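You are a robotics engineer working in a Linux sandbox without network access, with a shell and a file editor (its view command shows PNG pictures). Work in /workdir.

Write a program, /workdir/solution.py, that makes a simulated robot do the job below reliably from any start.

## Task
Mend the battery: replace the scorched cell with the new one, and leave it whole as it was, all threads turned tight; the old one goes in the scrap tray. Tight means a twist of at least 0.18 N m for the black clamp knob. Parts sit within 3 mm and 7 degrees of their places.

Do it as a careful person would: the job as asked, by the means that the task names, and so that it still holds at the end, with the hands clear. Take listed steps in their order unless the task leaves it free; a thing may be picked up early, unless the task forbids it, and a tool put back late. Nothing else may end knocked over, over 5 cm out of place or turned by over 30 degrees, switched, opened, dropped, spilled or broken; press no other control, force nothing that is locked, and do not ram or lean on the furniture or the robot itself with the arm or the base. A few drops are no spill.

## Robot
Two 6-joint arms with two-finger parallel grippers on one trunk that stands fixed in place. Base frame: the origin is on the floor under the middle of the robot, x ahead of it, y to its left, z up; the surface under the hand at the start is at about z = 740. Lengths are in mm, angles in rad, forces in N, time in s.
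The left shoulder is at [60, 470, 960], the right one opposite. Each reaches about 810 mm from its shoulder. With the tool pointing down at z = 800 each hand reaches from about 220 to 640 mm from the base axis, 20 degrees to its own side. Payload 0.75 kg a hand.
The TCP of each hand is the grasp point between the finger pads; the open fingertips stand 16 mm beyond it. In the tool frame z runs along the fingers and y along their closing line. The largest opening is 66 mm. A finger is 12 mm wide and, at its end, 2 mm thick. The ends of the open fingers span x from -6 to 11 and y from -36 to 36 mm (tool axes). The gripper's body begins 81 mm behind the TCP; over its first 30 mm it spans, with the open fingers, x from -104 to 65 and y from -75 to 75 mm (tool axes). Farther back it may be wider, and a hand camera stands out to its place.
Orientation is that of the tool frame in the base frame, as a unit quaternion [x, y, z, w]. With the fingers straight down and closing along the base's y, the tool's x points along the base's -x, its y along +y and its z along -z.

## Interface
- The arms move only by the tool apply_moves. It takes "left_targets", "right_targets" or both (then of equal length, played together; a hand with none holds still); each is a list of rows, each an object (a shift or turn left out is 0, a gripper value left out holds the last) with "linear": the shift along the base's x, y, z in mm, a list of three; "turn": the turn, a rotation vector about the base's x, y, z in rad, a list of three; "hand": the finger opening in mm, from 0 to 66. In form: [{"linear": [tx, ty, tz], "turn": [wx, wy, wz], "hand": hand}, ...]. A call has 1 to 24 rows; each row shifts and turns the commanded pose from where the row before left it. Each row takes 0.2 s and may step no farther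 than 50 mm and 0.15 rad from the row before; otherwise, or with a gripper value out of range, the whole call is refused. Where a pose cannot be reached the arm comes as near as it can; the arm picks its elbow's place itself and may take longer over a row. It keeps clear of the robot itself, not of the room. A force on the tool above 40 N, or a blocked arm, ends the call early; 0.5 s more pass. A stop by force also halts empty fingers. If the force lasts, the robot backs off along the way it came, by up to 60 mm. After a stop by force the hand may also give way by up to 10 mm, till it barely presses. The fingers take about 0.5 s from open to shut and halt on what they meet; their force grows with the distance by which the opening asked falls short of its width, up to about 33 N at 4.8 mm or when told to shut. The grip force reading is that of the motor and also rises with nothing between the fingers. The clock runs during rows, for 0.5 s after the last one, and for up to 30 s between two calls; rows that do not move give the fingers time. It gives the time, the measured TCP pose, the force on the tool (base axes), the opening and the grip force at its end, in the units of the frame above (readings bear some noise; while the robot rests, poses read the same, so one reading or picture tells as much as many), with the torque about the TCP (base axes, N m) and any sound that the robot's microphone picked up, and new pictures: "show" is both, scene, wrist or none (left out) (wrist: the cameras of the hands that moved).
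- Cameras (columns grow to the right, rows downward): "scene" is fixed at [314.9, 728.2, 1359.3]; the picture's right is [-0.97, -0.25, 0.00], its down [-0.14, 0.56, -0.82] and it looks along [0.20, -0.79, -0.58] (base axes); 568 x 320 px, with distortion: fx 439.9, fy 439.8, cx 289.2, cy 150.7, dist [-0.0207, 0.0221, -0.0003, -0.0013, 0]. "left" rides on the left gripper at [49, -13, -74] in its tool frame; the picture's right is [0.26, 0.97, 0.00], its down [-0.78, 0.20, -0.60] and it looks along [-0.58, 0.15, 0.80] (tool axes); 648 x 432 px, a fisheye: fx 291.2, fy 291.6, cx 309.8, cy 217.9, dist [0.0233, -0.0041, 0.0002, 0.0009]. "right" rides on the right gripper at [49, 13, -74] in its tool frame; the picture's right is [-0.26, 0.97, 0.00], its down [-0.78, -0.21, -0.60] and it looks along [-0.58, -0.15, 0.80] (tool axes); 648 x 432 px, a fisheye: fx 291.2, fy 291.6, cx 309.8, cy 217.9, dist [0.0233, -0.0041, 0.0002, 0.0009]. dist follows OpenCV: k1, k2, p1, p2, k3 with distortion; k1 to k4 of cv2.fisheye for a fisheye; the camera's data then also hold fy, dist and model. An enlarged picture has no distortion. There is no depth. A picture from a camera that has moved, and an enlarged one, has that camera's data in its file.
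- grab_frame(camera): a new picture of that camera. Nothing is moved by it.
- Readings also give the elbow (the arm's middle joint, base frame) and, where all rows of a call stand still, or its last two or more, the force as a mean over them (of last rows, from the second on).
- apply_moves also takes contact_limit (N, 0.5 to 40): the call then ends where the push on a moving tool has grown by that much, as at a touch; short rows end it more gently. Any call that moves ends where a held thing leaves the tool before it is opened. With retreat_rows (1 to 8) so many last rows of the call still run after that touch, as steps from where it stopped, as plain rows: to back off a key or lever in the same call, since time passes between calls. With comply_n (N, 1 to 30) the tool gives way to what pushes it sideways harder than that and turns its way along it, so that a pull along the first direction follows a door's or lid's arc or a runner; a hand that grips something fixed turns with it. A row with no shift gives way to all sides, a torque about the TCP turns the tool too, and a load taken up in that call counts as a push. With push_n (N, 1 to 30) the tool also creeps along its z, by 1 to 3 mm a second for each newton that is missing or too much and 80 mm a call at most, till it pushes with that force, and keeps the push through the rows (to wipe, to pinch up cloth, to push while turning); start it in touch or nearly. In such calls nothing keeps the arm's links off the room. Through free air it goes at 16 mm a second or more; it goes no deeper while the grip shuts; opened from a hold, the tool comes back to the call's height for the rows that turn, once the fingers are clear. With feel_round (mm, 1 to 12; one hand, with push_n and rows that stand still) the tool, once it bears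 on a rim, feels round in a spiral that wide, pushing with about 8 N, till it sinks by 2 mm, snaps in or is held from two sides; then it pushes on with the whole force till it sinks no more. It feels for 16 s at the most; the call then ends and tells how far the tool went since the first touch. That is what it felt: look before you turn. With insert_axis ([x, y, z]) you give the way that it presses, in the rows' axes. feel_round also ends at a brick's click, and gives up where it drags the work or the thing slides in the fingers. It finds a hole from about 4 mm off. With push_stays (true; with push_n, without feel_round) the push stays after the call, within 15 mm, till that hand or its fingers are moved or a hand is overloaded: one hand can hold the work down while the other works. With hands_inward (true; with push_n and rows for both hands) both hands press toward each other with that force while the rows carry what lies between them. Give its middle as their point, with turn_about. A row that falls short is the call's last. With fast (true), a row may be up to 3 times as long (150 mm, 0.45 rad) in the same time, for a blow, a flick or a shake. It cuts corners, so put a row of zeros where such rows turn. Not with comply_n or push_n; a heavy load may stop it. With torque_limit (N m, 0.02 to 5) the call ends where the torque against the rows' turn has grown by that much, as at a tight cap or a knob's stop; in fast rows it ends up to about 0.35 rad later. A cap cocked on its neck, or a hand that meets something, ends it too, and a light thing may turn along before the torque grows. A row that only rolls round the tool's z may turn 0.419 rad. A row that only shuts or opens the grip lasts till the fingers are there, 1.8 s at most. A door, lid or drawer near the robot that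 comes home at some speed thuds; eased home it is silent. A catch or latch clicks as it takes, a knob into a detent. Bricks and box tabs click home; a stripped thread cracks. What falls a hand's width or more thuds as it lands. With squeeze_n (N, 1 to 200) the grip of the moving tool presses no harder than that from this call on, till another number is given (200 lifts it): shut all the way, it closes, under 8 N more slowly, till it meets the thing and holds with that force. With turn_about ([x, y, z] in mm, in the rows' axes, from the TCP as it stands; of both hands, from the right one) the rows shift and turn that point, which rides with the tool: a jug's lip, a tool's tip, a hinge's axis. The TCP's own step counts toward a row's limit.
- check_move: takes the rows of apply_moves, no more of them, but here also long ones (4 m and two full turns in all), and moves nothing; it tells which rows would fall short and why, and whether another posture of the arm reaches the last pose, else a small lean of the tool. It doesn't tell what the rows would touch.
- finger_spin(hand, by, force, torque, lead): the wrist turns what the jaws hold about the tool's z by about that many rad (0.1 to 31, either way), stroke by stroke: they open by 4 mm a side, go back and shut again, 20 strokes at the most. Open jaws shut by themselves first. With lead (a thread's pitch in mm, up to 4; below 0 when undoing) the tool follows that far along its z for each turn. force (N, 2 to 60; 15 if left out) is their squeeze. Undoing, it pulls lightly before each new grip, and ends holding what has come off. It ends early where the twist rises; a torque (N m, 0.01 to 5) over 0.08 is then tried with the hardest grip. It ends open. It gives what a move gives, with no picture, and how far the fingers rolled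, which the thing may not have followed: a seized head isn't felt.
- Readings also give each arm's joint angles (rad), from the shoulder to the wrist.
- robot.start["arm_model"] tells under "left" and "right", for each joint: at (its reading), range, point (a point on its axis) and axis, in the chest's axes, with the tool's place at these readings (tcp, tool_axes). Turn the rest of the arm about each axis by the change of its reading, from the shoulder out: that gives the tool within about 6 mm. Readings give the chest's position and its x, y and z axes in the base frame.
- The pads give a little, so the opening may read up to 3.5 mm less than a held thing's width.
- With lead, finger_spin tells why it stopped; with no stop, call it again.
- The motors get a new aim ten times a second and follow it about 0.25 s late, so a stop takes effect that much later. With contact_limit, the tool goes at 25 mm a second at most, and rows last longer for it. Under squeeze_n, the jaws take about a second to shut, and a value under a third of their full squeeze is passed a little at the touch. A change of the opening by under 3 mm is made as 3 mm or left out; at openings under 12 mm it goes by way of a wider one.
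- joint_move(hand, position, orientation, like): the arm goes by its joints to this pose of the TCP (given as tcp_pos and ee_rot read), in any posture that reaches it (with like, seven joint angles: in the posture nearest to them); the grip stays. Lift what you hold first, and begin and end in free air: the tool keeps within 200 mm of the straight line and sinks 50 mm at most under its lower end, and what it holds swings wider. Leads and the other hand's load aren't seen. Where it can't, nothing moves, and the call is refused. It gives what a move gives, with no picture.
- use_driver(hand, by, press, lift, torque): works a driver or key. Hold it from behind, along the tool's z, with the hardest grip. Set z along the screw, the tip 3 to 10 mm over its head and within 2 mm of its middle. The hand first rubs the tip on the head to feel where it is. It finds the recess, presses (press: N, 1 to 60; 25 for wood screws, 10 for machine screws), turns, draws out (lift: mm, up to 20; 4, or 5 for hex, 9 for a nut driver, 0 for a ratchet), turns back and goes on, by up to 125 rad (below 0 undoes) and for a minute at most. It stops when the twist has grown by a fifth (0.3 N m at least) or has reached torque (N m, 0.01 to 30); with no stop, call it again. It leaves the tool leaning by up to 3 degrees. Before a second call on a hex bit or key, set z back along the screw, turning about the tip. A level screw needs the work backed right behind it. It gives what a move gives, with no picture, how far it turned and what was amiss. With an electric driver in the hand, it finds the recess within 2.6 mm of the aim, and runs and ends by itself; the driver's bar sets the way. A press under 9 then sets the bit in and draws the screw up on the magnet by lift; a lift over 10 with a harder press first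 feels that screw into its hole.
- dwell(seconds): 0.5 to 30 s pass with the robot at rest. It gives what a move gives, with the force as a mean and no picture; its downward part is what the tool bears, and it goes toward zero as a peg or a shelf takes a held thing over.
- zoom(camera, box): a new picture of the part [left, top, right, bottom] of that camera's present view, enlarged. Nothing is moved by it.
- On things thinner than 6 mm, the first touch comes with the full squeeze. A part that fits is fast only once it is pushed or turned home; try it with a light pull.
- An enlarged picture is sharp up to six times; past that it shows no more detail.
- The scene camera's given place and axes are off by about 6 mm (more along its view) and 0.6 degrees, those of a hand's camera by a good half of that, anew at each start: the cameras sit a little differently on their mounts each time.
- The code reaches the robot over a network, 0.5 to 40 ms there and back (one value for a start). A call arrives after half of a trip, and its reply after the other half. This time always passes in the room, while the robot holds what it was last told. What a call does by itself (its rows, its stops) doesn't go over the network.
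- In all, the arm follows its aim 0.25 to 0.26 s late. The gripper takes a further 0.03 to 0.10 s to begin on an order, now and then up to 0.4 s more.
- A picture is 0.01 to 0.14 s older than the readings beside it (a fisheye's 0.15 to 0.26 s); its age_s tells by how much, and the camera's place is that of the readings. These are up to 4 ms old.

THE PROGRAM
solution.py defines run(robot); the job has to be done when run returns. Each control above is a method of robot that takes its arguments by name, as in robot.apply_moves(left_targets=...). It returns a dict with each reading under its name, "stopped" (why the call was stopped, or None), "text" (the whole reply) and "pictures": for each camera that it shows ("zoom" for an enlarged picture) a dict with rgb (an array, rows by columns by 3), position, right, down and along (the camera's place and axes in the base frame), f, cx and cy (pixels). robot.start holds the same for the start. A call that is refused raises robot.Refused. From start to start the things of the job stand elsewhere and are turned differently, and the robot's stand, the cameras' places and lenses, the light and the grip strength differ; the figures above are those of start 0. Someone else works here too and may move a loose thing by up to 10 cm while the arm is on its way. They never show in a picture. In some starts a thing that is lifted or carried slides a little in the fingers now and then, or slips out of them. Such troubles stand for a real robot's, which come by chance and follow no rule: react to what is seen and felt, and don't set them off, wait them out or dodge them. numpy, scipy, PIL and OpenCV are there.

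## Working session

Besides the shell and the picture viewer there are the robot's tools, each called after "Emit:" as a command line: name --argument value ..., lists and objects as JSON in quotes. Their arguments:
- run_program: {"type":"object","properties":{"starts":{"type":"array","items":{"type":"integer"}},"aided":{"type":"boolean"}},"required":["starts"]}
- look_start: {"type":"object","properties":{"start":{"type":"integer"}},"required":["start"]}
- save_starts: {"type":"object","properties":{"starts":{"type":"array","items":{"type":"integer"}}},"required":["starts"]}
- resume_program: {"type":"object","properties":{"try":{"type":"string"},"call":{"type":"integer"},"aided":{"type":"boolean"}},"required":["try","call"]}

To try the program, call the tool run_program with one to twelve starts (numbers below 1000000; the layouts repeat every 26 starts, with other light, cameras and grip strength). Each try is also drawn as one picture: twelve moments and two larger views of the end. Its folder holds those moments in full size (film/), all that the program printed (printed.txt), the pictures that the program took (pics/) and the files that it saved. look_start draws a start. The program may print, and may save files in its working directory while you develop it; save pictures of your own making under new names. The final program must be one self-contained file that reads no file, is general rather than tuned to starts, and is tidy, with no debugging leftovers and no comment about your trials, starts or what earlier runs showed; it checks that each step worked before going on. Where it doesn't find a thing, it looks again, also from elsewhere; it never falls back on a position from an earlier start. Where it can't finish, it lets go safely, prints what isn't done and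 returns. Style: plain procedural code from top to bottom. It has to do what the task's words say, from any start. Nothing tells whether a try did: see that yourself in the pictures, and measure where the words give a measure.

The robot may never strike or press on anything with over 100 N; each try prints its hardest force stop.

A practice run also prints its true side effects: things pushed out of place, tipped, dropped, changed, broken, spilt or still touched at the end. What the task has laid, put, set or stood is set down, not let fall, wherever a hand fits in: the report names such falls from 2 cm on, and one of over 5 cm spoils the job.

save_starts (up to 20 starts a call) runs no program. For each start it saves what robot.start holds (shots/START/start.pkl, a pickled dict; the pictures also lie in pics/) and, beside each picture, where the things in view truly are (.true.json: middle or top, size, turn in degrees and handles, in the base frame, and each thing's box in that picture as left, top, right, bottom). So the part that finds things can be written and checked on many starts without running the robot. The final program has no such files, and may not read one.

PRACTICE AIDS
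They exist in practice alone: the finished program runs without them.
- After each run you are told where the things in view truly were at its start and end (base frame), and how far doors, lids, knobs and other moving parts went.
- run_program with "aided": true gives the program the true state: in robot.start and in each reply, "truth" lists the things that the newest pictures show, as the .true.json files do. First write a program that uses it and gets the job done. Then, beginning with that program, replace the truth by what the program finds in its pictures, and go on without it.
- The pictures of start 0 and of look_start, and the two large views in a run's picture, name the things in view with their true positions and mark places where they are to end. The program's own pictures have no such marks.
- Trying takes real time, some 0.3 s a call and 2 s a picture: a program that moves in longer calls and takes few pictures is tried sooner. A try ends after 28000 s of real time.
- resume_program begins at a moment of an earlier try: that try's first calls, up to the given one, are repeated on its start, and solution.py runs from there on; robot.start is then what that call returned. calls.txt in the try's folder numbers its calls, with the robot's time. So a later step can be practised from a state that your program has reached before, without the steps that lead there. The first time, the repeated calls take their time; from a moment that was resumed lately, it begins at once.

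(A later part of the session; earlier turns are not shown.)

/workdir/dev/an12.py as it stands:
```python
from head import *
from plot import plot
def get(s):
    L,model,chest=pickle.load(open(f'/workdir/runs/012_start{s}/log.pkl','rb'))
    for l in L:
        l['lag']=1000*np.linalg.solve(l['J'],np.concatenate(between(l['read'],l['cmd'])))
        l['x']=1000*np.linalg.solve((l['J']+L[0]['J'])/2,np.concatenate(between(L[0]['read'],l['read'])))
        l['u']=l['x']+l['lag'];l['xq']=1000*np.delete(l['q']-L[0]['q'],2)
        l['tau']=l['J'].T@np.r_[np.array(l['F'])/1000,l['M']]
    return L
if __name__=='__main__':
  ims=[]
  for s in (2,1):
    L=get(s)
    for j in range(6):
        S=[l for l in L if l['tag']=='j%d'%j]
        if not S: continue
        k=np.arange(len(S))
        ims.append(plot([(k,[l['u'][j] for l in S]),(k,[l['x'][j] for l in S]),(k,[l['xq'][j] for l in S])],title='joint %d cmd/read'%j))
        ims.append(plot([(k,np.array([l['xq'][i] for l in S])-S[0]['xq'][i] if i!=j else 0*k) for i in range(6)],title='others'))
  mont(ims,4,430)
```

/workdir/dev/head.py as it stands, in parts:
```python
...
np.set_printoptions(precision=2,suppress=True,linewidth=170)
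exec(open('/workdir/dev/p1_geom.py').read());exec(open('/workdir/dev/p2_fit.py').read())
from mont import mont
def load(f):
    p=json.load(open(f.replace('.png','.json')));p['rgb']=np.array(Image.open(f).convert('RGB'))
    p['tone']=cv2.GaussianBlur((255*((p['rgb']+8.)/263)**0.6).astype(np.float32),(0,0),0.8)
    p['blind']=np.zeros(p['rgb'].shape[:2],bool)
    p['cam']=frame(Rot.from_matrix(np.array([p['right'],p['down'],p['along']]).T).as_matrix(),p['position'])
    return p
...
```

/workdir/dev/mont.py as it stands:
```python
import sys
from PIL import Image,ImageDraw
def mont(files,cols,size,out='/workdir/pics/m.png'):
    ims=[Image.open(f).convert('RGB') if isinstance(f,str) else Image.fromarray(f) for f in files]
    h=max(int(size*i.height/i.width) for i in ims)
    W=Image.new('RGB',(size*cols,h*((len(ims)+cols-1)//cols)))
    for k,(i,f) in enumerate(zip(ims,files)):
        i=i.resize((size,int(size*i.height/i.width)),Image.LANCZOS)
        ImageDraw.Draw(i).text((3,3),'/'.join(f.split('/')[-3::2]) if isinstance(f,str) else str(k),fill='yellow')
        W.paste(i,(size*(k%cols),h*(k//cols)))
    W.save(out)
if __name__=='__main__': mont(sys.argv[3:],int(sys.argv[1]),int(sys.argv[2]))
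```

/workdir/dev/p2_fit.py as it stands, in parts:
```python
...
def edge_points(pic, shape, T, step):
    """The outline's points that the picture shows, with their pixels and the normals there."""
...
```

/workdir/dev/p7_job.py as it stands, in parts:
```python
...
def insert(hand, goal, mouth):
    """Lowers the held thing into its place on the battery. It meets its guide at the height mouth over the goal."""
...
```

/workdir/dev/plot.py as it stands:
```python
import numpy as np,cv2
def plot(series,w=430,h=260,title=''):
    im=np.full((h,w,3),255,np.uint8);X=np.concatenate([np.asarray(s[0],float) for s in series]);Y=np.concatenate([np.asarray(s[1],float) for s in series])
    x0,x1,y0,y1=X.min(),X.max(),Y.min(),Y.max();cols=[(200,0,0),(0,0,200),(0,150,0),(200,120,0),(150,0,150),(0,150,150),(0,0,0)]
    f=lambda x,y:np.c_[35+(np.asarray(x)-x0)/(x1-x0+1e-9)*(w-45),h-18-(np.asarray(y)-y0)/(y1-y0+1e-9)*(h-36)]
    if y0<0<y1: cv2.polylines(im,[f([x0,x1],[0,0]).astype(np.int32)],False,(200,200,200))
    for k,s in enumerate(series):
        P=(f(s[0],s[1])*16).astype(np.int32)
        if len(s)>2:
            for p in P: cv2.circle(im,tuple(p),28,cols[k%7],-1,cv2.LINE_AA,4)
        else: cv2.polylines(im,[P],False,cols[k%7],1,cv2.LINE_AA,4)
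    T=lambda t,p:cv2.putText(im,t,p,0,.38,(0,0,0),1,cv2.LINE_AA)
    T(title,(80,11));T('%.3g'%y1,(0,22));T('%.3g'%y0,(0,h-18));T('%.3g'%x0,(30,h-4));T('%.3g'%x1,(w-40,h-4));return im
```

```bash
cd /workdir; grep . runs/013_start2/printed.txt | sed -n '/put_down.*call 87/,$p' | grep -vE "^       st|sight_battery|travel|close_on" | cut -c1-150
```

```text
>> put_down ['left'] call 87 t 123.5 real 207
     fit 89 27 knob 0.9 [ 0.1   0.02 -0.34] [ 0.18  0.07 -0.  ]
  go_exactly [3, 3] 89+1 ->  [-90.8 126.3   8.6] ax [-0.7  0.4] yaw 7.9 F [0.5, -1.2, 2.2] Mz 0.06 w 26.3 lead [-4 -7  3  2 -5 -2]
  lower [] 90+4 -> 0.04 [-88.  124.2   0. ] ax [-1.1  0.7] yaw 8.1 F [2.6, 0.1, 12.9] Mz -0.1 w 26.3 lead [ 11  -1  14   3 -13   7]
  let_go [] 94+3 ->  [-90.3 125.5  19. ] ax [ 0.8 -1.1] yaw 8.6 F [0.0, -1.0, -0.6] Mz 0.05 w 42.1 lead [ 9 -7 -6 -3  0  9]
  rise [36] 97+1 ->  [-89.6 123.5  58.6] ax [ 1.  -1.4] yaw 8.3 F [-0.2, 0.3, -3.8] Mz -0.05 w 42.1 lead [  7 -31 -10  -5  -2  11]
     fit 99 28 knob 0.9 [-2.99  1.52 -0.6 ] [-0.06 -0.13 -0.  ]
>> remove_lid ['left'] call 99 t 140.6 real 230
  go_exactly [2, 3] 100+1 ->  [  0.4  -0.1 111.2] ax [ 0.7 -0.6] yaw 0.4 F [0.1, -0.2, 3.1] Mz 0.03 w 66.0 lead [ 8 -8 -3  1  1  1]
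     fit 102 29 battery 0.83 [0.51 0.33 0.61] [ 0.27 -0.32  0.1 ]
     error [ 1.5  -0.89 -0.55] [ 1.78 -0.15 -0.87] grip [0. 0. 0.] [0. 0.]
  go_exactly [1.2, 2] 102+1 ->  [ -1.1  -0.3 102.3] ax [ 0. -0.] yaw -0.2 F [-6.8, 7.1, 1.0] Mz -0.05 w 66.0 lead [  6  -8 -21   0   7   3]
  go_exactly [0.8, 1] 103+3 ->  [-0.1 -0.7 89. ] ax [ 0. -0.] yaw -0.4 F [-8.1, 7.5, 0.8] Mz -0.06 w 66.0 lead [  6  -6 -25   0   9   7]
  rise [9] 107+1 ->  [-0.  -2.3 78.8] ax [ 0.3 -0.2] yaw 0.0 F [0.6, 0.6, -3.8] Mz -0.07 w 55.4 lead [  6 -46 -12  -1  -4   4]
     fit 109 30 lid 0.89 [1.03 0.05 0.09] [-0.42  0.35 -0.1 ]
     fit 109 31 battery 0.87 [ 0.75 -0.38 -1.11] [ 0.1  -0.42  0.1 ]
     error [ 1.11 -0.49  0.55] [ 1.42  0.09 -0.97] grip [ 0.02  0.05 18.96] [-0.38  0.39]
  rise [28] 109+1 ->  [  1.8  -2.3 109.3] ax [ 1.3 -0.1] yaw -0.3 F [0.0, -0.3, -3.3] Mz -0.06 w 55.4 lead [  5 -42 -15   1  -5   6]
>> put_down ['left'] call 110 t 157.6 real 253
     fit 112 32 lid 0.92 [ 0.05  0.02 -0.09] [ 0.14 -0.09  0.02]
  go_exactly [3, 3] 112+1 ->  [-155.1   -8.9    9.3] ax [ 0.3 -0.1] yaw -55.5 F [-0.9, 1.1, 1.7] Mz 0.03 w 55.4 lead [10 -6 -9 -1  0  0]
  lower [] 113+4 -> 1.0 [-152.8  -11.6    1. ] ax [ 0.4 -0.2] yaw -56.0 F [4.5, -4.2, 2.1] Mz -0.09 w 55.4 lead [ 11 -19   5  -2  -3  11]
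  let_go [] 117+3 ->  [-152.8  -11.4   21.2] ax [-0.2  0.4] yaw -56.4 F [-0.8, 0.0, -0.8] Mz -0.02 w 66.0 lead [  7 -15 -15   0   7   9]
  rise [36] 120+1 ->  [-152.3  -12.5   60.1] ax [-0.1  0.3] yaw -56.3 F [0.2, 0.2, -3.5] Mz -0.03 w 66.0 lead [  6 -30 -19   0   5   2]
     fit 122 33 lid 0.98 [-1.06 -0.9   0.29] [-0.24  1.61 -0.16]
>> remove_cell ['left', 0] call 122 t 176.6 real 281
  go_exactly [2, 3] 123+1 ->  [-12.5 -14.2 103.3] ax [ 0.5 -0.6] yaw 44.9 F [0.7, -1.5, 1.9] Mz 0.07 w 29.9 lead [-3 -9  0 -1 -4 -2]
     fit 125 34 battery 0.77 [ 0.12 -0.28  0.85] [-0.04  0.02 -0.09]
     error [ 0.87 -0.45 -0.31] [ 1.46  0.1  -0.88] grip [0. 0. 0.] [0. 0.]
  go_exactly [1, 3] 125+1 ->  [-13.7 -13.4  91.9] ax [-0.1 -0. ] yaw 45.3 F [-5.7, 6.4, 0.7] Mz -0.08 w 29.9 lead [ 10  -9 -13  -2  -5   7]
  go_exactly [1, 3] 126+4 ->  [-14.5 -13.7  73.7] ax [-0.2  0.2] yaw 45.2 F [-0.4, 0.3, -1.2] Mz 0.08 w 29.9 lead [ -5 -22  -2   0  -6  -6]
  go_exactly [0.7, 1.5] 130+2 ->  [-14.  -13.9  64.5] ax [-0.5  0.4] yaw 45.3 F [-0.5, -0.6, -2.0] Mz 0.08 w 29.9 lead [ -4 -28  -9  -1   0  -7]
  rise [10] 133+1 ->  [-14.6 -13.3  20.2] ax [ 0.2 -0.3] yaw 45.0 F [1.2, -0.4, -4.5] Mz 0.04 w 16.9 lead [ -4 -45  -6  -2  -8  -4]
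     fit 135 35 cell 0.8 [ 1.94  0.73 -0.9 ] [ 0.47 -0.97  0.  ]
     fit 135 36 battery 0.74 [-0.25  0.46 -0.96] [0.03 0.54 0.76]
     error [ 0.56 -1.06  0.52] [ 1.82 -0.32 -1.64] grip [-1.9   0.72 55.49] [1.08 0.07]
  rise [18] 135+1 ->  [-13.5 -11.5  38.1] ax [-0.6 -1.2] yaw 44.1 F [0.6, -1.6, -3.7] Mz 0.04 w 16.9 lead [ -3 -40 -15  -3   2   3]
  rise [20] 136+1 ->  [-28.3 -25.8  57.6] ax [-0.5 -1.5] yaw 43.7 F [1.0, 0.0, -4.0] Mz -0.07 w 16.9 lead [  6 -43 -12  -2  -2   7]
>> put_down ['left'] call 137 t 199.9 real 309
     fit 140 37 cell 0.85 [-1.32 -0.77  0.28] [-0.44  1.05 -0.  ]
  go_exactly [3, 3] 140+1 ->  [-36.3 224.7   6.7] ax [0.1 0.6] yaw -20.5 F [0.3, -0.1, 1.9] Mz 0.04 w 16.9 lead [-4 -6  1 -3  0 -3]
  lower [] 141+4 -> -0.91 [-34.3 224.9  -0.9] ax [-0.1  0.6] yaw -20.5 F [-1.1, 2.4, 13.1] Mz -0.09 w 16.9 lead [ 10   5   3  -1 -10   9]
  let_go [] 145+3 ->  [-34.2 224.9  54.4] ax [ 0.4 -0.2] yaw -20.4 F [0.7, -0.5, -0.8] Mz 0.02 w 29.9 lead [ 8 -6 -1 -2  7 10]
  rise [36] 148+1 ->  [-32.5 223.8  93.2] ax [ 0.6 -0.4] yaw -20.7 F [-0.5, -0.2, -3.8] Mz 0.08 w 29.9 lead [  9 -32 -14  -8   1  11]
     fit 150 38 cell 0.84 [-0.87  0.33 -2.07] [ 0.29  0.13 -0.  ]
>> pick_up ['left', 'new cell', np.float64(-46.65)] call 150 t 220.8 real 335
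     fit 152 39 cell 0.88 [-1.23  0.24 -0.38] [0.18 0.44 0.  ]
  go_exactly [2.6, 7.0] 152+1 ->  [-91.   26.6  89.2] ax [ 0.6 -0.8] yaw -46.6 F [0.8, -0.5, 2.5] Mz -0.08 w 29.9 lead [10 -8  0 -2 -1 10]
     fit 154 40 cell 0.79 [1.04 0.04 0.33] [ 0.33 -0.71  0.  ]
  go_exactly [1.4, 3.0] 154+2 ->  [-90.1  27.1  64.3] ax [0.  0.2] yaw -46.8 F [-5.0, 3.3, 1.6] Mz 0.07 w 29.9 lead [ -3 -11  -8  -1  -4  -4]
     fit 157 41 cell 0.84 [-0.36  0.29  1.11] [-0.31  0.09 -0.  ]
  go_exactly [0.8, 1.0] 157+3 ->  [-91.1  26.8  54.7] ax [0.1 0.2] yaw -46.9 F [-6.0, 4.8, 1.4] Mz 0.07 w 29.9 lead [ -6 -11 -11  -1  -2  -6]
  rise [25] 161+1 ->  [-88.6  26.   27.4] ax [-0.2 -0.1] yaw -46.8 F [-0.8, 0.1, -4.0] Mz 0.02 w 16.9 lead [ -4 -40  -9   1  -5   3]
     fit 163 42 cell 0.81 [ 0.76 -0.04 -2.2 ] [-0.52  0.97  0.  ]
>> fit_cell ['left'] call 163 t 237.5 real 356
     fit 166 43 cell 0.82 [-0.62  0.06  1.46] [-0.04 -1.    0.  ]
     fit 166 44 battery 0.72 [-0.14 -0.37  0.83] [ 0.42  0.01 -0.49]
     error [ 0.12 -0.08 -0.08] [ 1.54 -0.62 -1.14] grip [-1.41  0.03 54.39] [0.34 0.62]
>> insert ['left', 19.5] call 166 t 244.2 real 365
  go_exactly [1.5, 3, 0.8] 166+3 ->  [-14.3 -15.   41.2] ax [ 0.3 -0.6] yaw 45.0 F [-6.9, 8.3, 0.1] Mz -0.1 w 16.9 lead [  6  -3 -32   2  11   8]
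     fit 170 45 cell 0.85 [-0.36 -0.02  0.74] [ 0.42 -0.1   0.  ]
     fit 170 46 battery 0.79 [-0.01  0.3  -0.79] [-0.76  0.35  0.44]
     error [ 0.61 -1.64  0.39] [ 2.33 -0.35 -1.59] grip [-1.05  0.02 53.66] [0.44 0.2 ]
  go_exactly [0.5, 1.5] 170+7 ->  [-14.3 -13.6  33.6] ax [0.1 0.4] yaw 45.0 F [7.9, -7.1, -1.9] Mz -0.02 w 16.9 lead [  3 -36  -4  -2  -4   6]
  lower [19.5, -4] 177+8 -> 0.93 [-13.4 -15.4  10.9] ax [-0.6  1.2] yaw 45.0 F [-9.6, 8.8, 7.7] Mz -0.05 w 16.9 lead [  7   2 -13  -4 -14   9]
  let_go [] 185+3 ->  [-13.4 -15.5  64.7] ax [ 0.4 -1.5] yaw 44.5 F [3.8, -2.6, 0.9] Mz -0.01 w 29.9 lead [ 7 -7 -4 -2 -9  9]
  rise [40] 188+1 ->  [-16.2 -24.1 105.4] ax [ 0.5 -1.5] yaw 44.6 F [1.2, -0.5, -3.9] Mz -0.1 w 29.9 lead [  7 -44  -5  -3  -8   9]
     fit 190 47 battery 0.72 [0.48 0.35 0.08] [ 0.48 -0.31 -0.05]
     error [ 0.32 -1.18  0.6 ] [ 1.77 -0.47 -1.54] grip [0. 0. 0.] [0. 0.]
     fit 190 48 cell 0.79 [-0.28 -0.52  1.84] [ 0.08 -0.44 -0.  ]
>> pick_up ['left', 'lid', np.float64(-56.19)] call 190 t 276.9 real 411
     fit 192 49 lid 0.2 [ 20.31 -13.33  15.23] [ 0.02 -0.02 -0.47]
!! Traceback (most recent call last):
  File "solution.py", line 1076, in run
    try: _run(robot)
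         ~~~~^^^^^^^
  File "solution.py", line 1014, in run
    pick_up(h,name,heading(P[:3,0]) if name=='lid' else best_yaw(h,name,P[:3,3],0,skyline(8,[name]))[1]);f(h)
    ~~~~~~~^^^^^^^^^^^^^^^^^^^^^^^^^^^^^^^^^^^^^^^^^^^^^^^^^^^^^^^^^^^^^^^^^^^^^^^^^^^^^^^^^^^^^^^^^^^^^
  File "solution.py", line 1060, in g
    r=f(*a,**k)
  File "solution.py", line 817, in pick_up
    raise RuntimeError(f"the {name} isn't where it was")
RuntimeError: the lid isn't where it was
```

```bash
cd /workdir; cat > dev/show.py <<'E'
"""show.py run k1 k2 ... : overlays of fits"""
import sys,pickle,glob
sys.path.insert(0,'/workdir/dev')
exec(''.join(open(f).read() for f in sorted(glob.glob('/workdir/dev/p[0-6]_*.py'))))
from mont import mont
np.set_printoptions(precision=2,suppress=True,linewidth=200)
def loadrun(r): return pickle.load(open(glob.glob(f'/workdir/runs/{r.replace(":","_start")}/dbg.pkl')[0],'rb'))
def picture(D,n,blind=None):
    p=dict(D['snaps'][n]);p['rgb']=cv2.imdecode(p['png'],1);p['n']=n
    p['tone']=cv2.GaussianBlur((255*((p['rgb']+8.)/263)**0.6).astype(np.float32),(0,0),0.8)
    sh=p['rgb'].shape[:2]
    p['blind']=np.zeros(sh,bool) if blind is None else np.unpackbits(blind)[:sh[0]*sh[1]].reshape(sh)>0
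    return p
def overlay(pic,shape,guess,T,text=''):
    im=(255*(pic['rgb']/255.)**0.6).astype(np.uint8);im[pic['blind'],0]=np.minimum(im[pic['blind'],0],220)+25
    for TT,col in((guess,(255,0,255)),(T,(255,255,0))):
        if TT is None: continue
        for u in edge_points(pic,shape,TT,max(1.5,7*TT[2,3]/pic['f'])*(2 if TT is guess else 1))[1]: cv2.circle(im,tuple(np.round(u*16).astype(int)),10,col,-1,cv2.LINE_AA,4)
    cv2.putText(im,text,(30,20),0,.6,(255,0,0),2);return im
if __name__=='__main__':
    ims=[];size=560
    for a in sys.argv[1:]:
        if ':' in a: D=loadrun(a);continue
        if a[0]=='s': size=int(a[1:]);continue
        if a[0]=='n': ims.append(overlay(picture(D,int(a[1:])),None,None,None,a));continue
        f=D['fits'][int(a)];ims.append(overlay(picture(D,f['n'],f['blind']),f['shape'],f['guess'],f['T'],f"{a} call {f['n']} {f['name']} {f['s']:.2f}"))
    mont(ims,min(len(ims),1700//size),size)
E
grep . runs/013_start17/printed.txt | sed -n '/pick_up.*call 138/,$p' | grep -vE "^       st|sight_battery|travel|close_on" | cut -c1-150 | head -42;  grep . runs/013_start4/printed.txt | grep -E "  st |error|rise" | tail -14 | cut -c1-190
```

```text
>> pick_up ['left', 'new cell', np.float64(-38.91)] call 138 t 209.7 real 332
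     fit 140 39 cell 0.89 [ 2.05 -2.32 -4.25] [-0.53 -0.12  0.  ]
  go_exactly [2.6, 7.0] 140+1 ->  [-57.7  81.7  87.1] ax [ 0.8 -0.6] yaw -39.0 F [-3.7, 3.8, 0.4] Mz 0.02 w 30.0 lead [  8  -8 -17  -1   7   4]
     fit 142 40 cell 0.79 [ 1.48 -0.87 -1.65] [-0.66 -0.18 -0.  ]
  go_exactly [1.4, 3.0] 142+1 ->  [-57.8  80.5  59.5] ax [0.2 0. ] yaw -38.8 F [-0.3, 0.8, 1.3] Mz -0.07 w 30.0 lead [  6 -15   5   1  -2   3]
     fit 144 41 cell 0.69 [0.02 0.55 0.01] [ 0.78 -0.27 -0.  ]
  go_exactly [0.8, 1.0] 144+1 ->  [-58.5  81.   48.1] ax [ 0.4 -0.2] yaw -38.8 F [0.9, -0.3, 1.9] Mz -0.02 w 30.0 lead [  5 -13   9   1  -3   2]
  rise [25] 146+1 ->  [-56.7  79.4  19.6] ax [ 0.1 -0.1] yaw -38.9 F [0.2, 0.9, -4.2] Mz -0.08 w 16.9 lead [  3 -43  -3   1  -4   1]
     fit 148 42 cell 0.87 [-2.18  0.53  3.41] [ 0.37  0.31 -0.  ]
>> fit_cell ['left'] call 148 t 222.9 real 351
     fit 151 43 cell 0.74 [-0.19  0.12 -0.01] [-0.02  0.16 -0.  ]
     fit 151 44 battery 0.79 [ 0.2   0.16 -0.9 ] [ 0.26  0.13 -0.14]
     error [ 0.09 -0.33  0.78] [ 0.96 -0.56 -3.05] grip [ 2.69  0.66 50.48] [-0.85 -0.25]
>> insert ['left', 19.5] call 151 t 230.1 real 361
  go_exactly [1.5, 3, 0.8] 151+5 ->  [-15.  -13.   40.8] ax [ 0.8 -0.4] yaw 44.9 F [-1.4, 0.3, -3.7] Mz 0.03 w 16.9 lead [ -5 -47  -3  -2  -1  -1]
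     fit 157 45 cell 0.73 [-0.03 -0.04  0.24] [-0.32 -0.22 -0.  ]
     fit 157 46 battery 0.77 [ 0.24 -0.1   1.04] [-0.03 -0.47  0.01]
     error [ 0.42  0.05 -0.16] [ 0.66 -0.21 -3.06] grip [ 2.71  0.62 50.24] [-0.63  0.07]
  go_exactly [0.5, 1.5] 157+4 ->  [-13.9 -14.1  33.4] ax [-0.2 -0.2] yaw 45.0 F [6.1, -6.6, -2.5] Mz 0.08 w 16.9 lead [ -7 -53  22   3 -10  -5]
  lower [19.5, -4] 161+9 -> 2.28 [-13.3 -13.8  12.3] ax [-1.2  1.3] yaw 45.0 F [-0.9, 0.1, 9.7] Mz 0.07 w 16.9 lead [ -1  -9  21  -1 -22   2]
  rise [np.float64(29.22)] 170+1 ->  [-12.2 -14.6  41.3] ax [-1.3  1.2] yaw 44.9 F [2.3, -2.9, -3.7] Mz 0.02 w 16.9 lead [ -2 -49  -5   1   0   3]
     fit 172 47 cell 0.76 [ 0.93 -0.56 -0.83] [-0.44 -0.29  0.  ]
     fit 172 48 battery 0.78 [-0.21 -0.02  0.73] [-0.06  0.79  0.13]
     error [-0.32 -0.72 -1.07] [ 1.26 -0.73 -3.19] grip [ 1.79  0.06 51.07] [-0.34  0.51]
  go_exactly [0.5, 1.5] 172+3 ->  [-13.7 -13.8  33.9] ax [0.  0.1] yaw 44.9 F [6.0, -4.7, -0.3] Mz 0.0 w 16.9 lead [ -1 -42  17  -1  -2   6]
  lower [19.5, -4] 175+7 -> 3.35 [-13.1 -13.5  13.3] ax [-0.7  0.7] yaw 45.1 F [-5.6, 5.3, 7.6] Mz -0.03 w 16.9 lead [  5 -15  27   1 -23   6]
  rise [np.float64(28.15)] 182+1 ->  [-12.3 -14.9  39.9] ax [-0.4  0.3] yaw 45.3 F [0.8, 1.0, -3.5] Mz -0.03 w 16.9 lead [  3 -61  15   2 -14   2]
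     fit 184 49 cell 0.74 [ 0.19  0.02 -0.28] [ 0.28 -0.01  0.  ]
     fit 184 50 battery 0.81 [ 0.02  0.07 -0.58] [ 0.07 -0.47 -0.05]
     error [ 0.19 -0.18 -0.38] [ 0.87 -0.44 -3.14] grip [ 1.6   0.08 51.35] [-0.34  0.22]
  go_exactly [0.5, 1.5] 184+8 ->  [-13.6 -14.9  33.4] ax [-0.5  0.5] yaw 44.8 F [7.4, -6.3, -1.5] Mz -0.01 w 16.9 lead [  5 -41  11  -1  -2   6]
  lower [19.5, -4] 192+10 -> 3.37 [-13.1 -13.7  13.4] ax [-1.4  1.1] yaw 44.8 F [-1.1, 1.4, 6.5] Mz 0.02 w 16.9 lead [  3 -16  26   2 -23   3]
  rise [np.float64(28.13)] 202+1 ->  [-11.1 -15.3  42.4] ax [-1.3  1. ] yaw 44.9 F [-0.2, 0.2, -3.6] Mz -0.07 w 16.9 lead [  3 -55   9   3 -11   1]
     fit 204 51 cell 0.82 [ 0.07 -0.08  0.24] [-0.4  -0.31  0.  ]
     fit 204 52 battery 0.76 [ 0.   -0.25  0.25] [-0.05  0.51  0.06]
     error [-0.55 -0.63 -0.75] [ 1.27 -0.77 -3.2 ] grip [ 1.53 -0.01 51.12] [-0.03  0.63]
  go_exactly [0.5, 1.5] 204+3 ->  [-13.7 -13.6  34.8] ax [ 0.3 -0.5] yaw 45.3 F [-5.7, 5.6, -1.3] Mz -0.06 w 16.9 lead [  5 -39  17   1 -17   5]
  lower [19.5, -4] 207+9 -> 3.73 [-13.  -13.4  13.7] ax [-0.5  0.1] yaw 45.3 F [-0.8, 0.1, 8.6] Mz 0.01 w 16.9 lead [ -3 -16  25   4 -29  -3]
  rise [np.float64(27.77)] 216+1 ->  [ -9.2 -16.7  40.9] ax [-0.6  0.5] yaw 45.1 F [-0.5, -0.6, -3.2] Mz 0.01 w 16.9 lead [ -1 -60  17   1 -16   3]
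     fit 218 53 cell 0.91 [-1.28  0.21  2.8 ] [ 0.89 -1.3   0.  ]
     fit 218 54 battery 0.83 [ 0.32 -0.17 -0.58] [-0.07 -0.03 -0.04]
     error [-0.77 -0.77 -0.18] [ 1.29 -0.7  -3.16] grip [ 2.81  0.24 48.32] [ 1.27 -0.26]
       st 106 - [1.2 1.2 5.5] [-0.1 -0.2  0.3] > [ 1.1 -0.2  4.4] lead [ -4 -31  -7   0  -2  -8] band [ -4 -34 -10  -2  -3] [  5 -16   3   4   0] Fz -2.1
       st 107 - [ 1.1 -0.2  4.4] [-0.  -0.5  0.1] > [-0.4  1.3 -1.7] lead [  3 -25  -3   0  -6   3] band [ -4 -40  -8  -2  -4] [  5 -24   4   4  -2] Fz 0.1
       st 108 - [-0.4  1.3 -1.7] [-0.  -0.1  0.3] > [-0.2 -0.1 -1.1] lead [ -5 -37  10   1  -9  -9] band [ -5 -40  -5  -2  -7] [  4 -24   6   4  -5] Fz 0.4
       st 112 T [0. 0. 7.] [-0.  -0.5 -0. ] > [0.4 0.2 4.9] lead [ -5 -52  16   2 -11   6] band [ -5 -40  -3  -2  -8] [  4 -24   9   4  -6] Fz -2.0
       st 113 T [0.4 0.2 4.9] [-0.  -0.4 -0. ] > [0.9 0.2 4.6] lead [ -5 -39 -10   2   6   2] band [ -5 -40  -3  -2  -8] [  4 -24   9   4  -6] Fz -0.3
       st 114 T [0.9 0.2 4.6] [-0.  -0.2 -0. ] > [-0.2 -0.  -1.2] lead [ -5 -37   5   3 -13  -3] band [ -5 -40  -3  -2  -8] [  4 -24   9   4  -6] Fz -1.4
  rise [7] 111+3 ->  [ 0.5  0.3 98.2] ax [-0.4  0.3] yaw -39.5 F [-5.6, 4.1, -1.4] Mz 0.09 w 26.2 lead [ -5 -37   5   3 -13  -3]
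     error [-0.85 -3.31  1.38] [-1.17 -1.    1.02] grip [-0.14  0.13 20.72] [ 0.61 -0.13]
       st 116 T [ 0.  0. 15.] [ 0.  -0.9 -0. ] > [ 0.3 -0.2  8.3] lead [ -5 -60  21   2 -15  -2] band [ -5 -40  -3  -2  -8] [  4 -24   9   4  -6] Fz -3.7
       st 117 T [ 0.3 -0.2  8.3] [ 0.  -0.7 -0. ] > [ 1.3 -0.2  5.4] lead [ -3 -56  22   0 -19  -2] band [ -5 -40  -3  -2  -8] [  4 -24   9   4  -6] Fz -2.1
       st 118 T [ 1.3 -0.2  5.4] [ 0.1 -0.8  0. ] > [ 0.6 -0.4  4.5] lead [  0 -49  12  -2  -9  -1] band [ -5 -40  -3  -2  -8] [  4 -24   9   4  -6] Fz 0.0
       st 119 T [ 0.6 -0.4  4.5] [ 0.1 -0.4 -0. ] > [ 3.6 -0.2  7.1] lead [  1 -38 -20  -1   3  -3] band [ -5 -40  -3  -2  -8] [  4 -24   9   4  -6] Fz -2.1
    rise(hand, 15)
  File "solution.py", line 762, in rise
```

```bash
cd /workdir; grep . runs/013_start17/printed.txt | grep -E "  st (15[2-9]|16.|17[0-5]) " | cut -c10-190; echo; grep . runs/013_start2/printed.txt | grep -E "  st (9[0-4]|11[3-7]|14[1-5]|16[7-9]|17[1-7]) " | cut -c10-190; python3 dev/show.py 013:17 45 46 53 013:2 30 31 27
```

```text
 152 T [ -4.6  19.7 -24.3] [0.5 1.1 0.1] > [ 0.4 -1.5  0.5] lead [ -4 -15  12  -1  -6   0] band [ -6 -39 -13  -3  -3] [  6 -13   9   1   5] Fz 2.1
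 153 - [ 0.4 -1.5  0.5] [-0.2 -0.1 -0. ] > [ 1.8 -1.2  5.8] lead [  8 -24  12   1  -6   9] band [ -5 -40 -13  -2  -4] [  6 -14  10   1   4] Fz 0.8
 154 - [ 1.8 -1.2  5.8] [-0.3 -0.6 -0.2] > [-1.4  0.2 -2.1] lead [  7 -20  -6   2  -1   7] band [ -5 -44 -12  -2  -5] [  7 -21  11   1   3] Fz 0.4
 155 T [-1.4  0.1 -2.1] [-0.4 -1.1 -0.2] > [-0.3  2.   3.9] lead [ -4 -55  21  -2  -7   0] band [ -5 -43  -7  -2  -7] [  7 -20  14   2   0] Fz -2.6
 156 - [-0.3  2.   3.9] [ 0.3 -0.2  0.1] > [ 1.4 -0.   0.7] lead [ -5 -47  -3  -2  -1  -1] band [ -5 -47  -6  -2  -7] [  7 -22  14   1   0] Fz -3.7
 158 T [ 1.4 -0.1 -6.6] [ 0.3 -0.9  0.1] > [-0.4 -1.7  0.5] lead [  4 -50  19   3  -9   6] band [ -5 -47  -4  -2  -8] [  7 -22  14   1  -1] Fz -2.5
 159 - [-0.4 -1.7  0.5] [-0.3  0.  -0. ] > [-0.3  0.6  0.2] lead [  5 -52  21   3 -10   7] band [ -5 -48  -3   0  -8] [  6 -23  14   2  -1] Fz -2.1
 160 - [-0.3  0.6  0.2] [-0.3  0.  -0. ] > [0.  0.5 0. ] lead [ -7 -51  20   3 -10  -5] band [ -6 -50  -2   0 -10] [  5 -24  14   3  -2] Fz -3.1
 161 - [0.  0.5 0. ] [-0.3  0.  -0. ] > [-0.2  0.   0.1] lead [ -7 -53  22   3 -10  -5] band [ -6 -50  -2   0 -10] [  5 -24  14   3  -2] Fz -2.5
 162 - [-0.2  0.  -2.5] [-0.3  0.  -0. ] > [-0.1 -0.1 -0. ] lead [ -2 -52  24   2 -12   2] band [ -7 -50  -2   0 -10] [  5 -24  14   3  -2] Fz -1.7
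 163 - [-0.1 -0.1 -2.5] [-0.2  0.1  0.1] > [ 0.5  0.4 -0.2] lead [  5 -46  20   1  -9   8] band [ -7 -50  -2   0 -10] [  5 -24  14   3  -2] Fz -0.5
 164 - [ 0.5  0.4 -2.5] [-0.1  0.3 -0. ] > [ 0.1 -0.4 -0.1] lead [ -5 -41  22  -1 -13  -2] band [ -7 -50  -2   0 -10] [  5 -24  14   3  -2] Fz -0.6
 165 - [ 0.  0. -6.] [0. 0. 0.] > [-0.4 -0.1 -0.2] lead [  0 -32  21  -1 -10   3] band [ -7 -50  -2   0 -10] [  5 -24  14   3  -2] Fz 1.0
 166 - [ 0.  0. -6.] [0. 0. 0.] > [ 0.2  0.3 -1.1] lead [ -1 -24  24  -4 -16   5] band [ -7 -50  -2   0 -10] [  5 -24  14   3  -2] Fz 3.0
 167 - [ 0.   0.  -2.5] [0. 0. 0.] > [-0.1 -0.1 -1.4] lead [ -2 -19  21  -2 -14   4] band [ -7 -50  -2   0 -10] [  5 -24  14   3  -2] Fz 4.6
 168 - [ 0.   0.  -2.5] [0. 0. 0.] > [-0.3 -0.1 -1.4] lead [ -1 -18  24  -2 -18   4] band [ -7 -50  -2   0 -10] [  5 -24  14   3  -2] Fz 6.8
 169 - [ 0.   0.  -2.5] [0. 0. 0.] > [-0.  -0.2 -1.8] lead [ -1 -13  20  -1 -17   2] band [ -7 -50  -2   0 -10] [  5 -24  14   3  -2] Fz 9.4
 170 - [ 0.   0.  -2.5] [0. 0. 0.] > [ 0.   0.  -2.2] lead [ -1  -9  21  -1 -22   2] band [ -7 -50  -2   0 -10] [  5 -24  14   3  -2] Fz 9.7
 171 T [ 0.   0.  29.2] [0. 0. 0.] > [-1.3 -0.2  0.2] lead [ -2 -49  -5   1   0   3] band [ -7 -50  -2   0 -10] [  5 -24  14   3  -2] Fz -3.7
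 173 T [-2.  -1.5 -6.1] [-0.9  2.8  0.2] > [-1.1 -0.2 -1.5] lead [ -5 -22   0   0  -2   1] band [ -7 -50  -2   0 -10] [  5 -24  14   3  -2] Fz -0.2
 174 - [-1.1 -0.2 -1.5] [0.  0.2 0.1] > [-2.1 -0.2 -0.5] lead [ -4 -30  14  -1  -2   2] band [ -6 -50  -2  -1 -10] [  5 -24  14   2  -2] Fz 1.9
 175 - [-2.1 -0.2 -0.5] [0.  0.6 0.1] > [-0.  -0.3 -0.4] lead [ -1 -42  17  -1  -2   6] band [ -6 -50  -2  -1  -4] [  5 -24  14   2   1] Fz -0.3

 90 - [ -3.2   1.2 -32. ] [-0.1  0.8  0.2] > [ 1.4 -0.6  0.4] lead [-4 -7  3  2 -5 -2] band [ -6 -50  -9  -1  -8] [  7 -23   9   5  -3] Fz 2.2
 91 - [ 1.4 -0.6 -5.6] [-0.1  0.7  0.2] > [ 1.  -0.2  0.9] lead [  9  -9 -12   1  -2   8] band [ -4 -43 -11  -2  -6] [  8 -12   5   3  -1] Fz 2.0
 92 - [ 1.  -0.2 -2.5] [-0.1  0.  -0. ] > [-1.2 -0.5 -0.9] lead [ 6 -8 -1  0 -5  7] band [ -4 -43 -11  -2  -6] [  8 -12   5   3  -1] Fz 1.8
 93 - [-1.2 -0.5 -2.5] [-0.   0.5  0.1] > [-2.  -0.6 -2. ] lead [10 -5  9  1 -9  8] band [ -4 -43 -11  -2  -6] [  8 -12   5   3  -1] Fz 10.4
 94 - [-2.  -0.6 -2.5] [-0.1  1.1 -0. ] > [-2.1 -0.6 -2.5] lead [ 11  -1  14   3 -13   7] band [ -4 -43 -11  -2  -6] [  8 -12   5   3  -1] Fz 12.9
 113 T [ -1.1  -3.2 -31.5] [-0.2  0.7 -0.9] > [ 1.  -0.6 -0.3] lead [10 -6 -9 -1  0  0] band [ -6 -39 -25  -1   6] [  6  -5 -11   4  10] Fz 1.7
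 114 - [ 1.  -0.6 -6. ] [ 0.2 -0.3 -0.3] > [-1.4  0.7 -0.6] lead [  8  -6 -20  -2   4   3] band [ -5 -39 -25  -2   4] [  7  -6 -11   2   8] Fz 2.0
 115 - [-1.4  0.7 -2.5] [ 0.3 -0.6 -0.1] > [-2.9 -1.  -0.7] lead [ -2  -8 -17  -2   4   1] band [ -5 -39 -25  -2   4] [  7  -6 -11   2   8] Fz 1.9
 116 - [-2.9 -0.9 -2.5] [ 0.3 -0.7  0.4] > [-2.7 -0.8 -2.1] lead [  9 -18  -1  -2  -3   9] band [ -5 -39 -25  -2   4] [  7  -6 -11   2   8] Fz -1.0
 117 - [-2.7 -0.8 -2.5] [ 0.3 -0.7  0.2] > [-2.6 -0.9 -1.8] lead [ 11 -19   5  -2  -3  11] band [ -5 -39 -25  -2   4] [  7  -6 -11   2   8] Fz 2.1
 141 - [ -1.6   0.6 -33.5] [ 0.5  0.1 -0.1] > [1.1 0.8 2.3] lead [-4 -6  1 -3  0 -3] band [ -4 -43 -11  -2  -6] [  8 -12   5   2   1] Fz 1.9
 142 - [ 1.1  0.8 -3.7] [ 0.6  0.1 -0. ] > [1.6 0.1 0.3] lead [ -4  -6 -14  -3   1   0] band [ -4 -41 -12  -4  -2] [ 8 -8  2 -1  4] Fz 1.5
 143 - [ 1.6  0.1 -2.5] [ 0.6 -0.7  0.1] > [ 1.3 -0.6  0.3] lead [-3 -5 -3 -4 -1  1] band [ -4 -41 -12  -4  -2] [ 8 -8  2 -1  4] Fz 1.2
 144 - [ 1.3 -0.6 -2.5] [ 0.6 -0.1  0.1] > [ 0.5 -0.5 -1.9] lead [10  0  2 -2 -8 12] band [ -4 -41 -12  -4  -2] [ 8 -8  2 -1  4] Fz 7.6
 145 - [ 0.5 -0.5 -2.5] [0.6 0.1 0.1] > [-0.7 -0.2 -2.3] lead [ 10   5   3  -1 -10   9] band [ -4 -41 -12  -4  -2] [ 8 -8  2 -1  4] Fz 13.1
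 167 T [ -1.8  21.8 -25.2] [-0.6  1.2 -0.2] > [ 3.9 -1.   3.2] lead [ -5  -6 -15   3   2  -5] band [ -6 -42 -11  -3  -7] [  7 -11   4  -1  -2] Fz 0.7
 168 - [ 3.9 -1.2  3.2] [-0.3 -0.5  0. ] > [2.5 0.5 2.8] lead [  5  -3 -32   5  10   6] band [ -6 -41 -16  -3  -4] [ 7 -9 -2  0  0] Fz -0.2
 169 - [2.5 0.5 2.8] [-0.3 -0.7  0. ] > [-0.5  0.9  0.3] lead [  6  -3 -32   2  11   8] band [ -7 -39 -27  -1   0] [ 6 -5 -9  4  7] Fz 0.1
 171 T [-0.7  2.1 -9. ] [-1.1 -1.3  0.5] > [-0.5 -0.1 -2. ] lead [ -3 -38  -4  -3  -4   0] band [ -6 -38 -30  -1   2] [  6  -3 -11   3  10] Fz -2.5
 172 - [-0.5 -0.1 -2. ] [0.4 0.  0. ] > [-0.6 -0.2 -0.9] lead [  7 -37  -2  -2  -5   9] band [ -5 -38 -29  -3   0] [ 7 -3 -9  1  9] Fz -3.0
 173 - [-0.6 -0.2 -0.9] [ 0.3  0.2 -0. ] > [ 1.  -0.3  1. ] lead [  7 -37  -8  -1  -1  10] band [ -5 -38 -26  -3  -4] [ 7 -3 -4  1  7] Fz -2.6
 174 - [ 1.  -0.3  1. ] [0.3 0.1 0. ] > [ 0.7 -0.1 -1.2] lead [  7 -24 -22  -2  -2  11] band [ -5 -38 -28  -3  -2] [ 7 -3 -7  1  8] Fz -2.3
 175 - [ 0.7 -0.1 -1.2] [ 0.3 -0.1  0. ] > [-1.9 -0.1 -1.8] lead [  3 -32  -1  -3  -5   6] band [ -5 -38 -24  -3  -6] [ 7 -3 -5  1  1] Fz -1.6
 176 - [-1.9 -0.1 -1.8] [0.4 0.5 0. ] > [-0.6  0.  -1.8] lead [  3 -27 -19  -2   1   6] band [ -5 -38 -23  -3  -5] [ 7 -3 -2  1  1] Fz -2.4
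 177 - [-0.6  0.  -1.8] [ 0.3  0.2 -0. ] > [ 0.5 -0.1 -0.1] lead [  3 -36  -4  -2  -4   6] band [ -5 -38 -20  -3  -5] [ 7 -3 -1  1  1] Fz -1.9
```

View /workdir/pics/m.png

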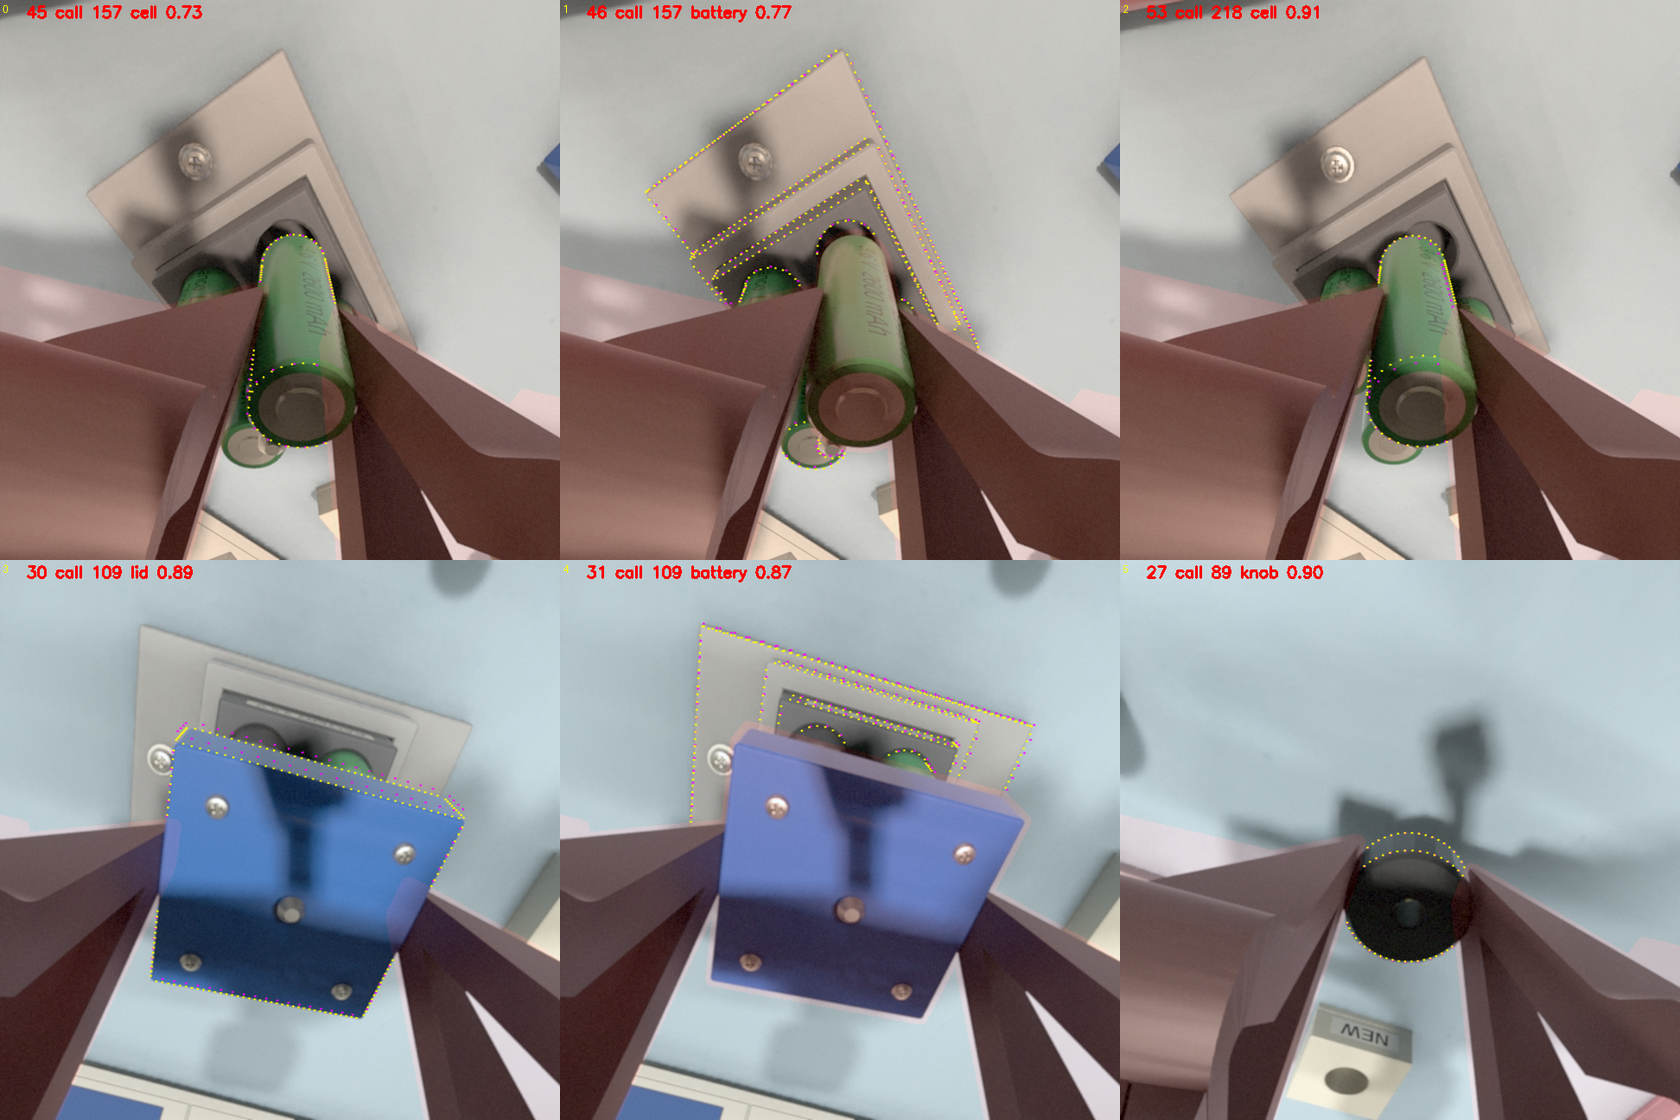

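```bash
cd /workdir/dev && cat > an12d.py <<'E'
from an12 import *
ims=[]
for s,n in ((3,220),(6,150)):
    L=get(s)[:n];k=np.arange(len(L))
    for l in L:
        w=-200*l['read'][:3,2];Jw=l['J'][:3]+np.cross(l['J'][3:].T,w).T
        l['tau']=np.r_[-(Jw.T@l['F'])[:3]/1000,-(l['J'][3:].T@l['M'])[3:]]
    T=np.array([l['tau'] for l in L]);G=np.array([l['lag'] for l in L]);U=np.array([l['u'] for l in L])
    for j in (0,1,2,4): ims.append(plot([(G[:,j],T[:,j],1)],title='tau vs lead j%d'%j))
    ims.append(plot([(k,G[:,1]-T[:,1]*9),(k,G[:,2]-T[:,2]*7),(k,G[:,4]),(k,U[:,2]/3)],title='offsets sh el wr, el cmd/3'))
    ims.append(plot([(k,T[:,1]),(k,T[:,2])],title='tau sh el'))
mont(ims,4,430)
E
python3 an12d.py
```

```text
(no output)
```

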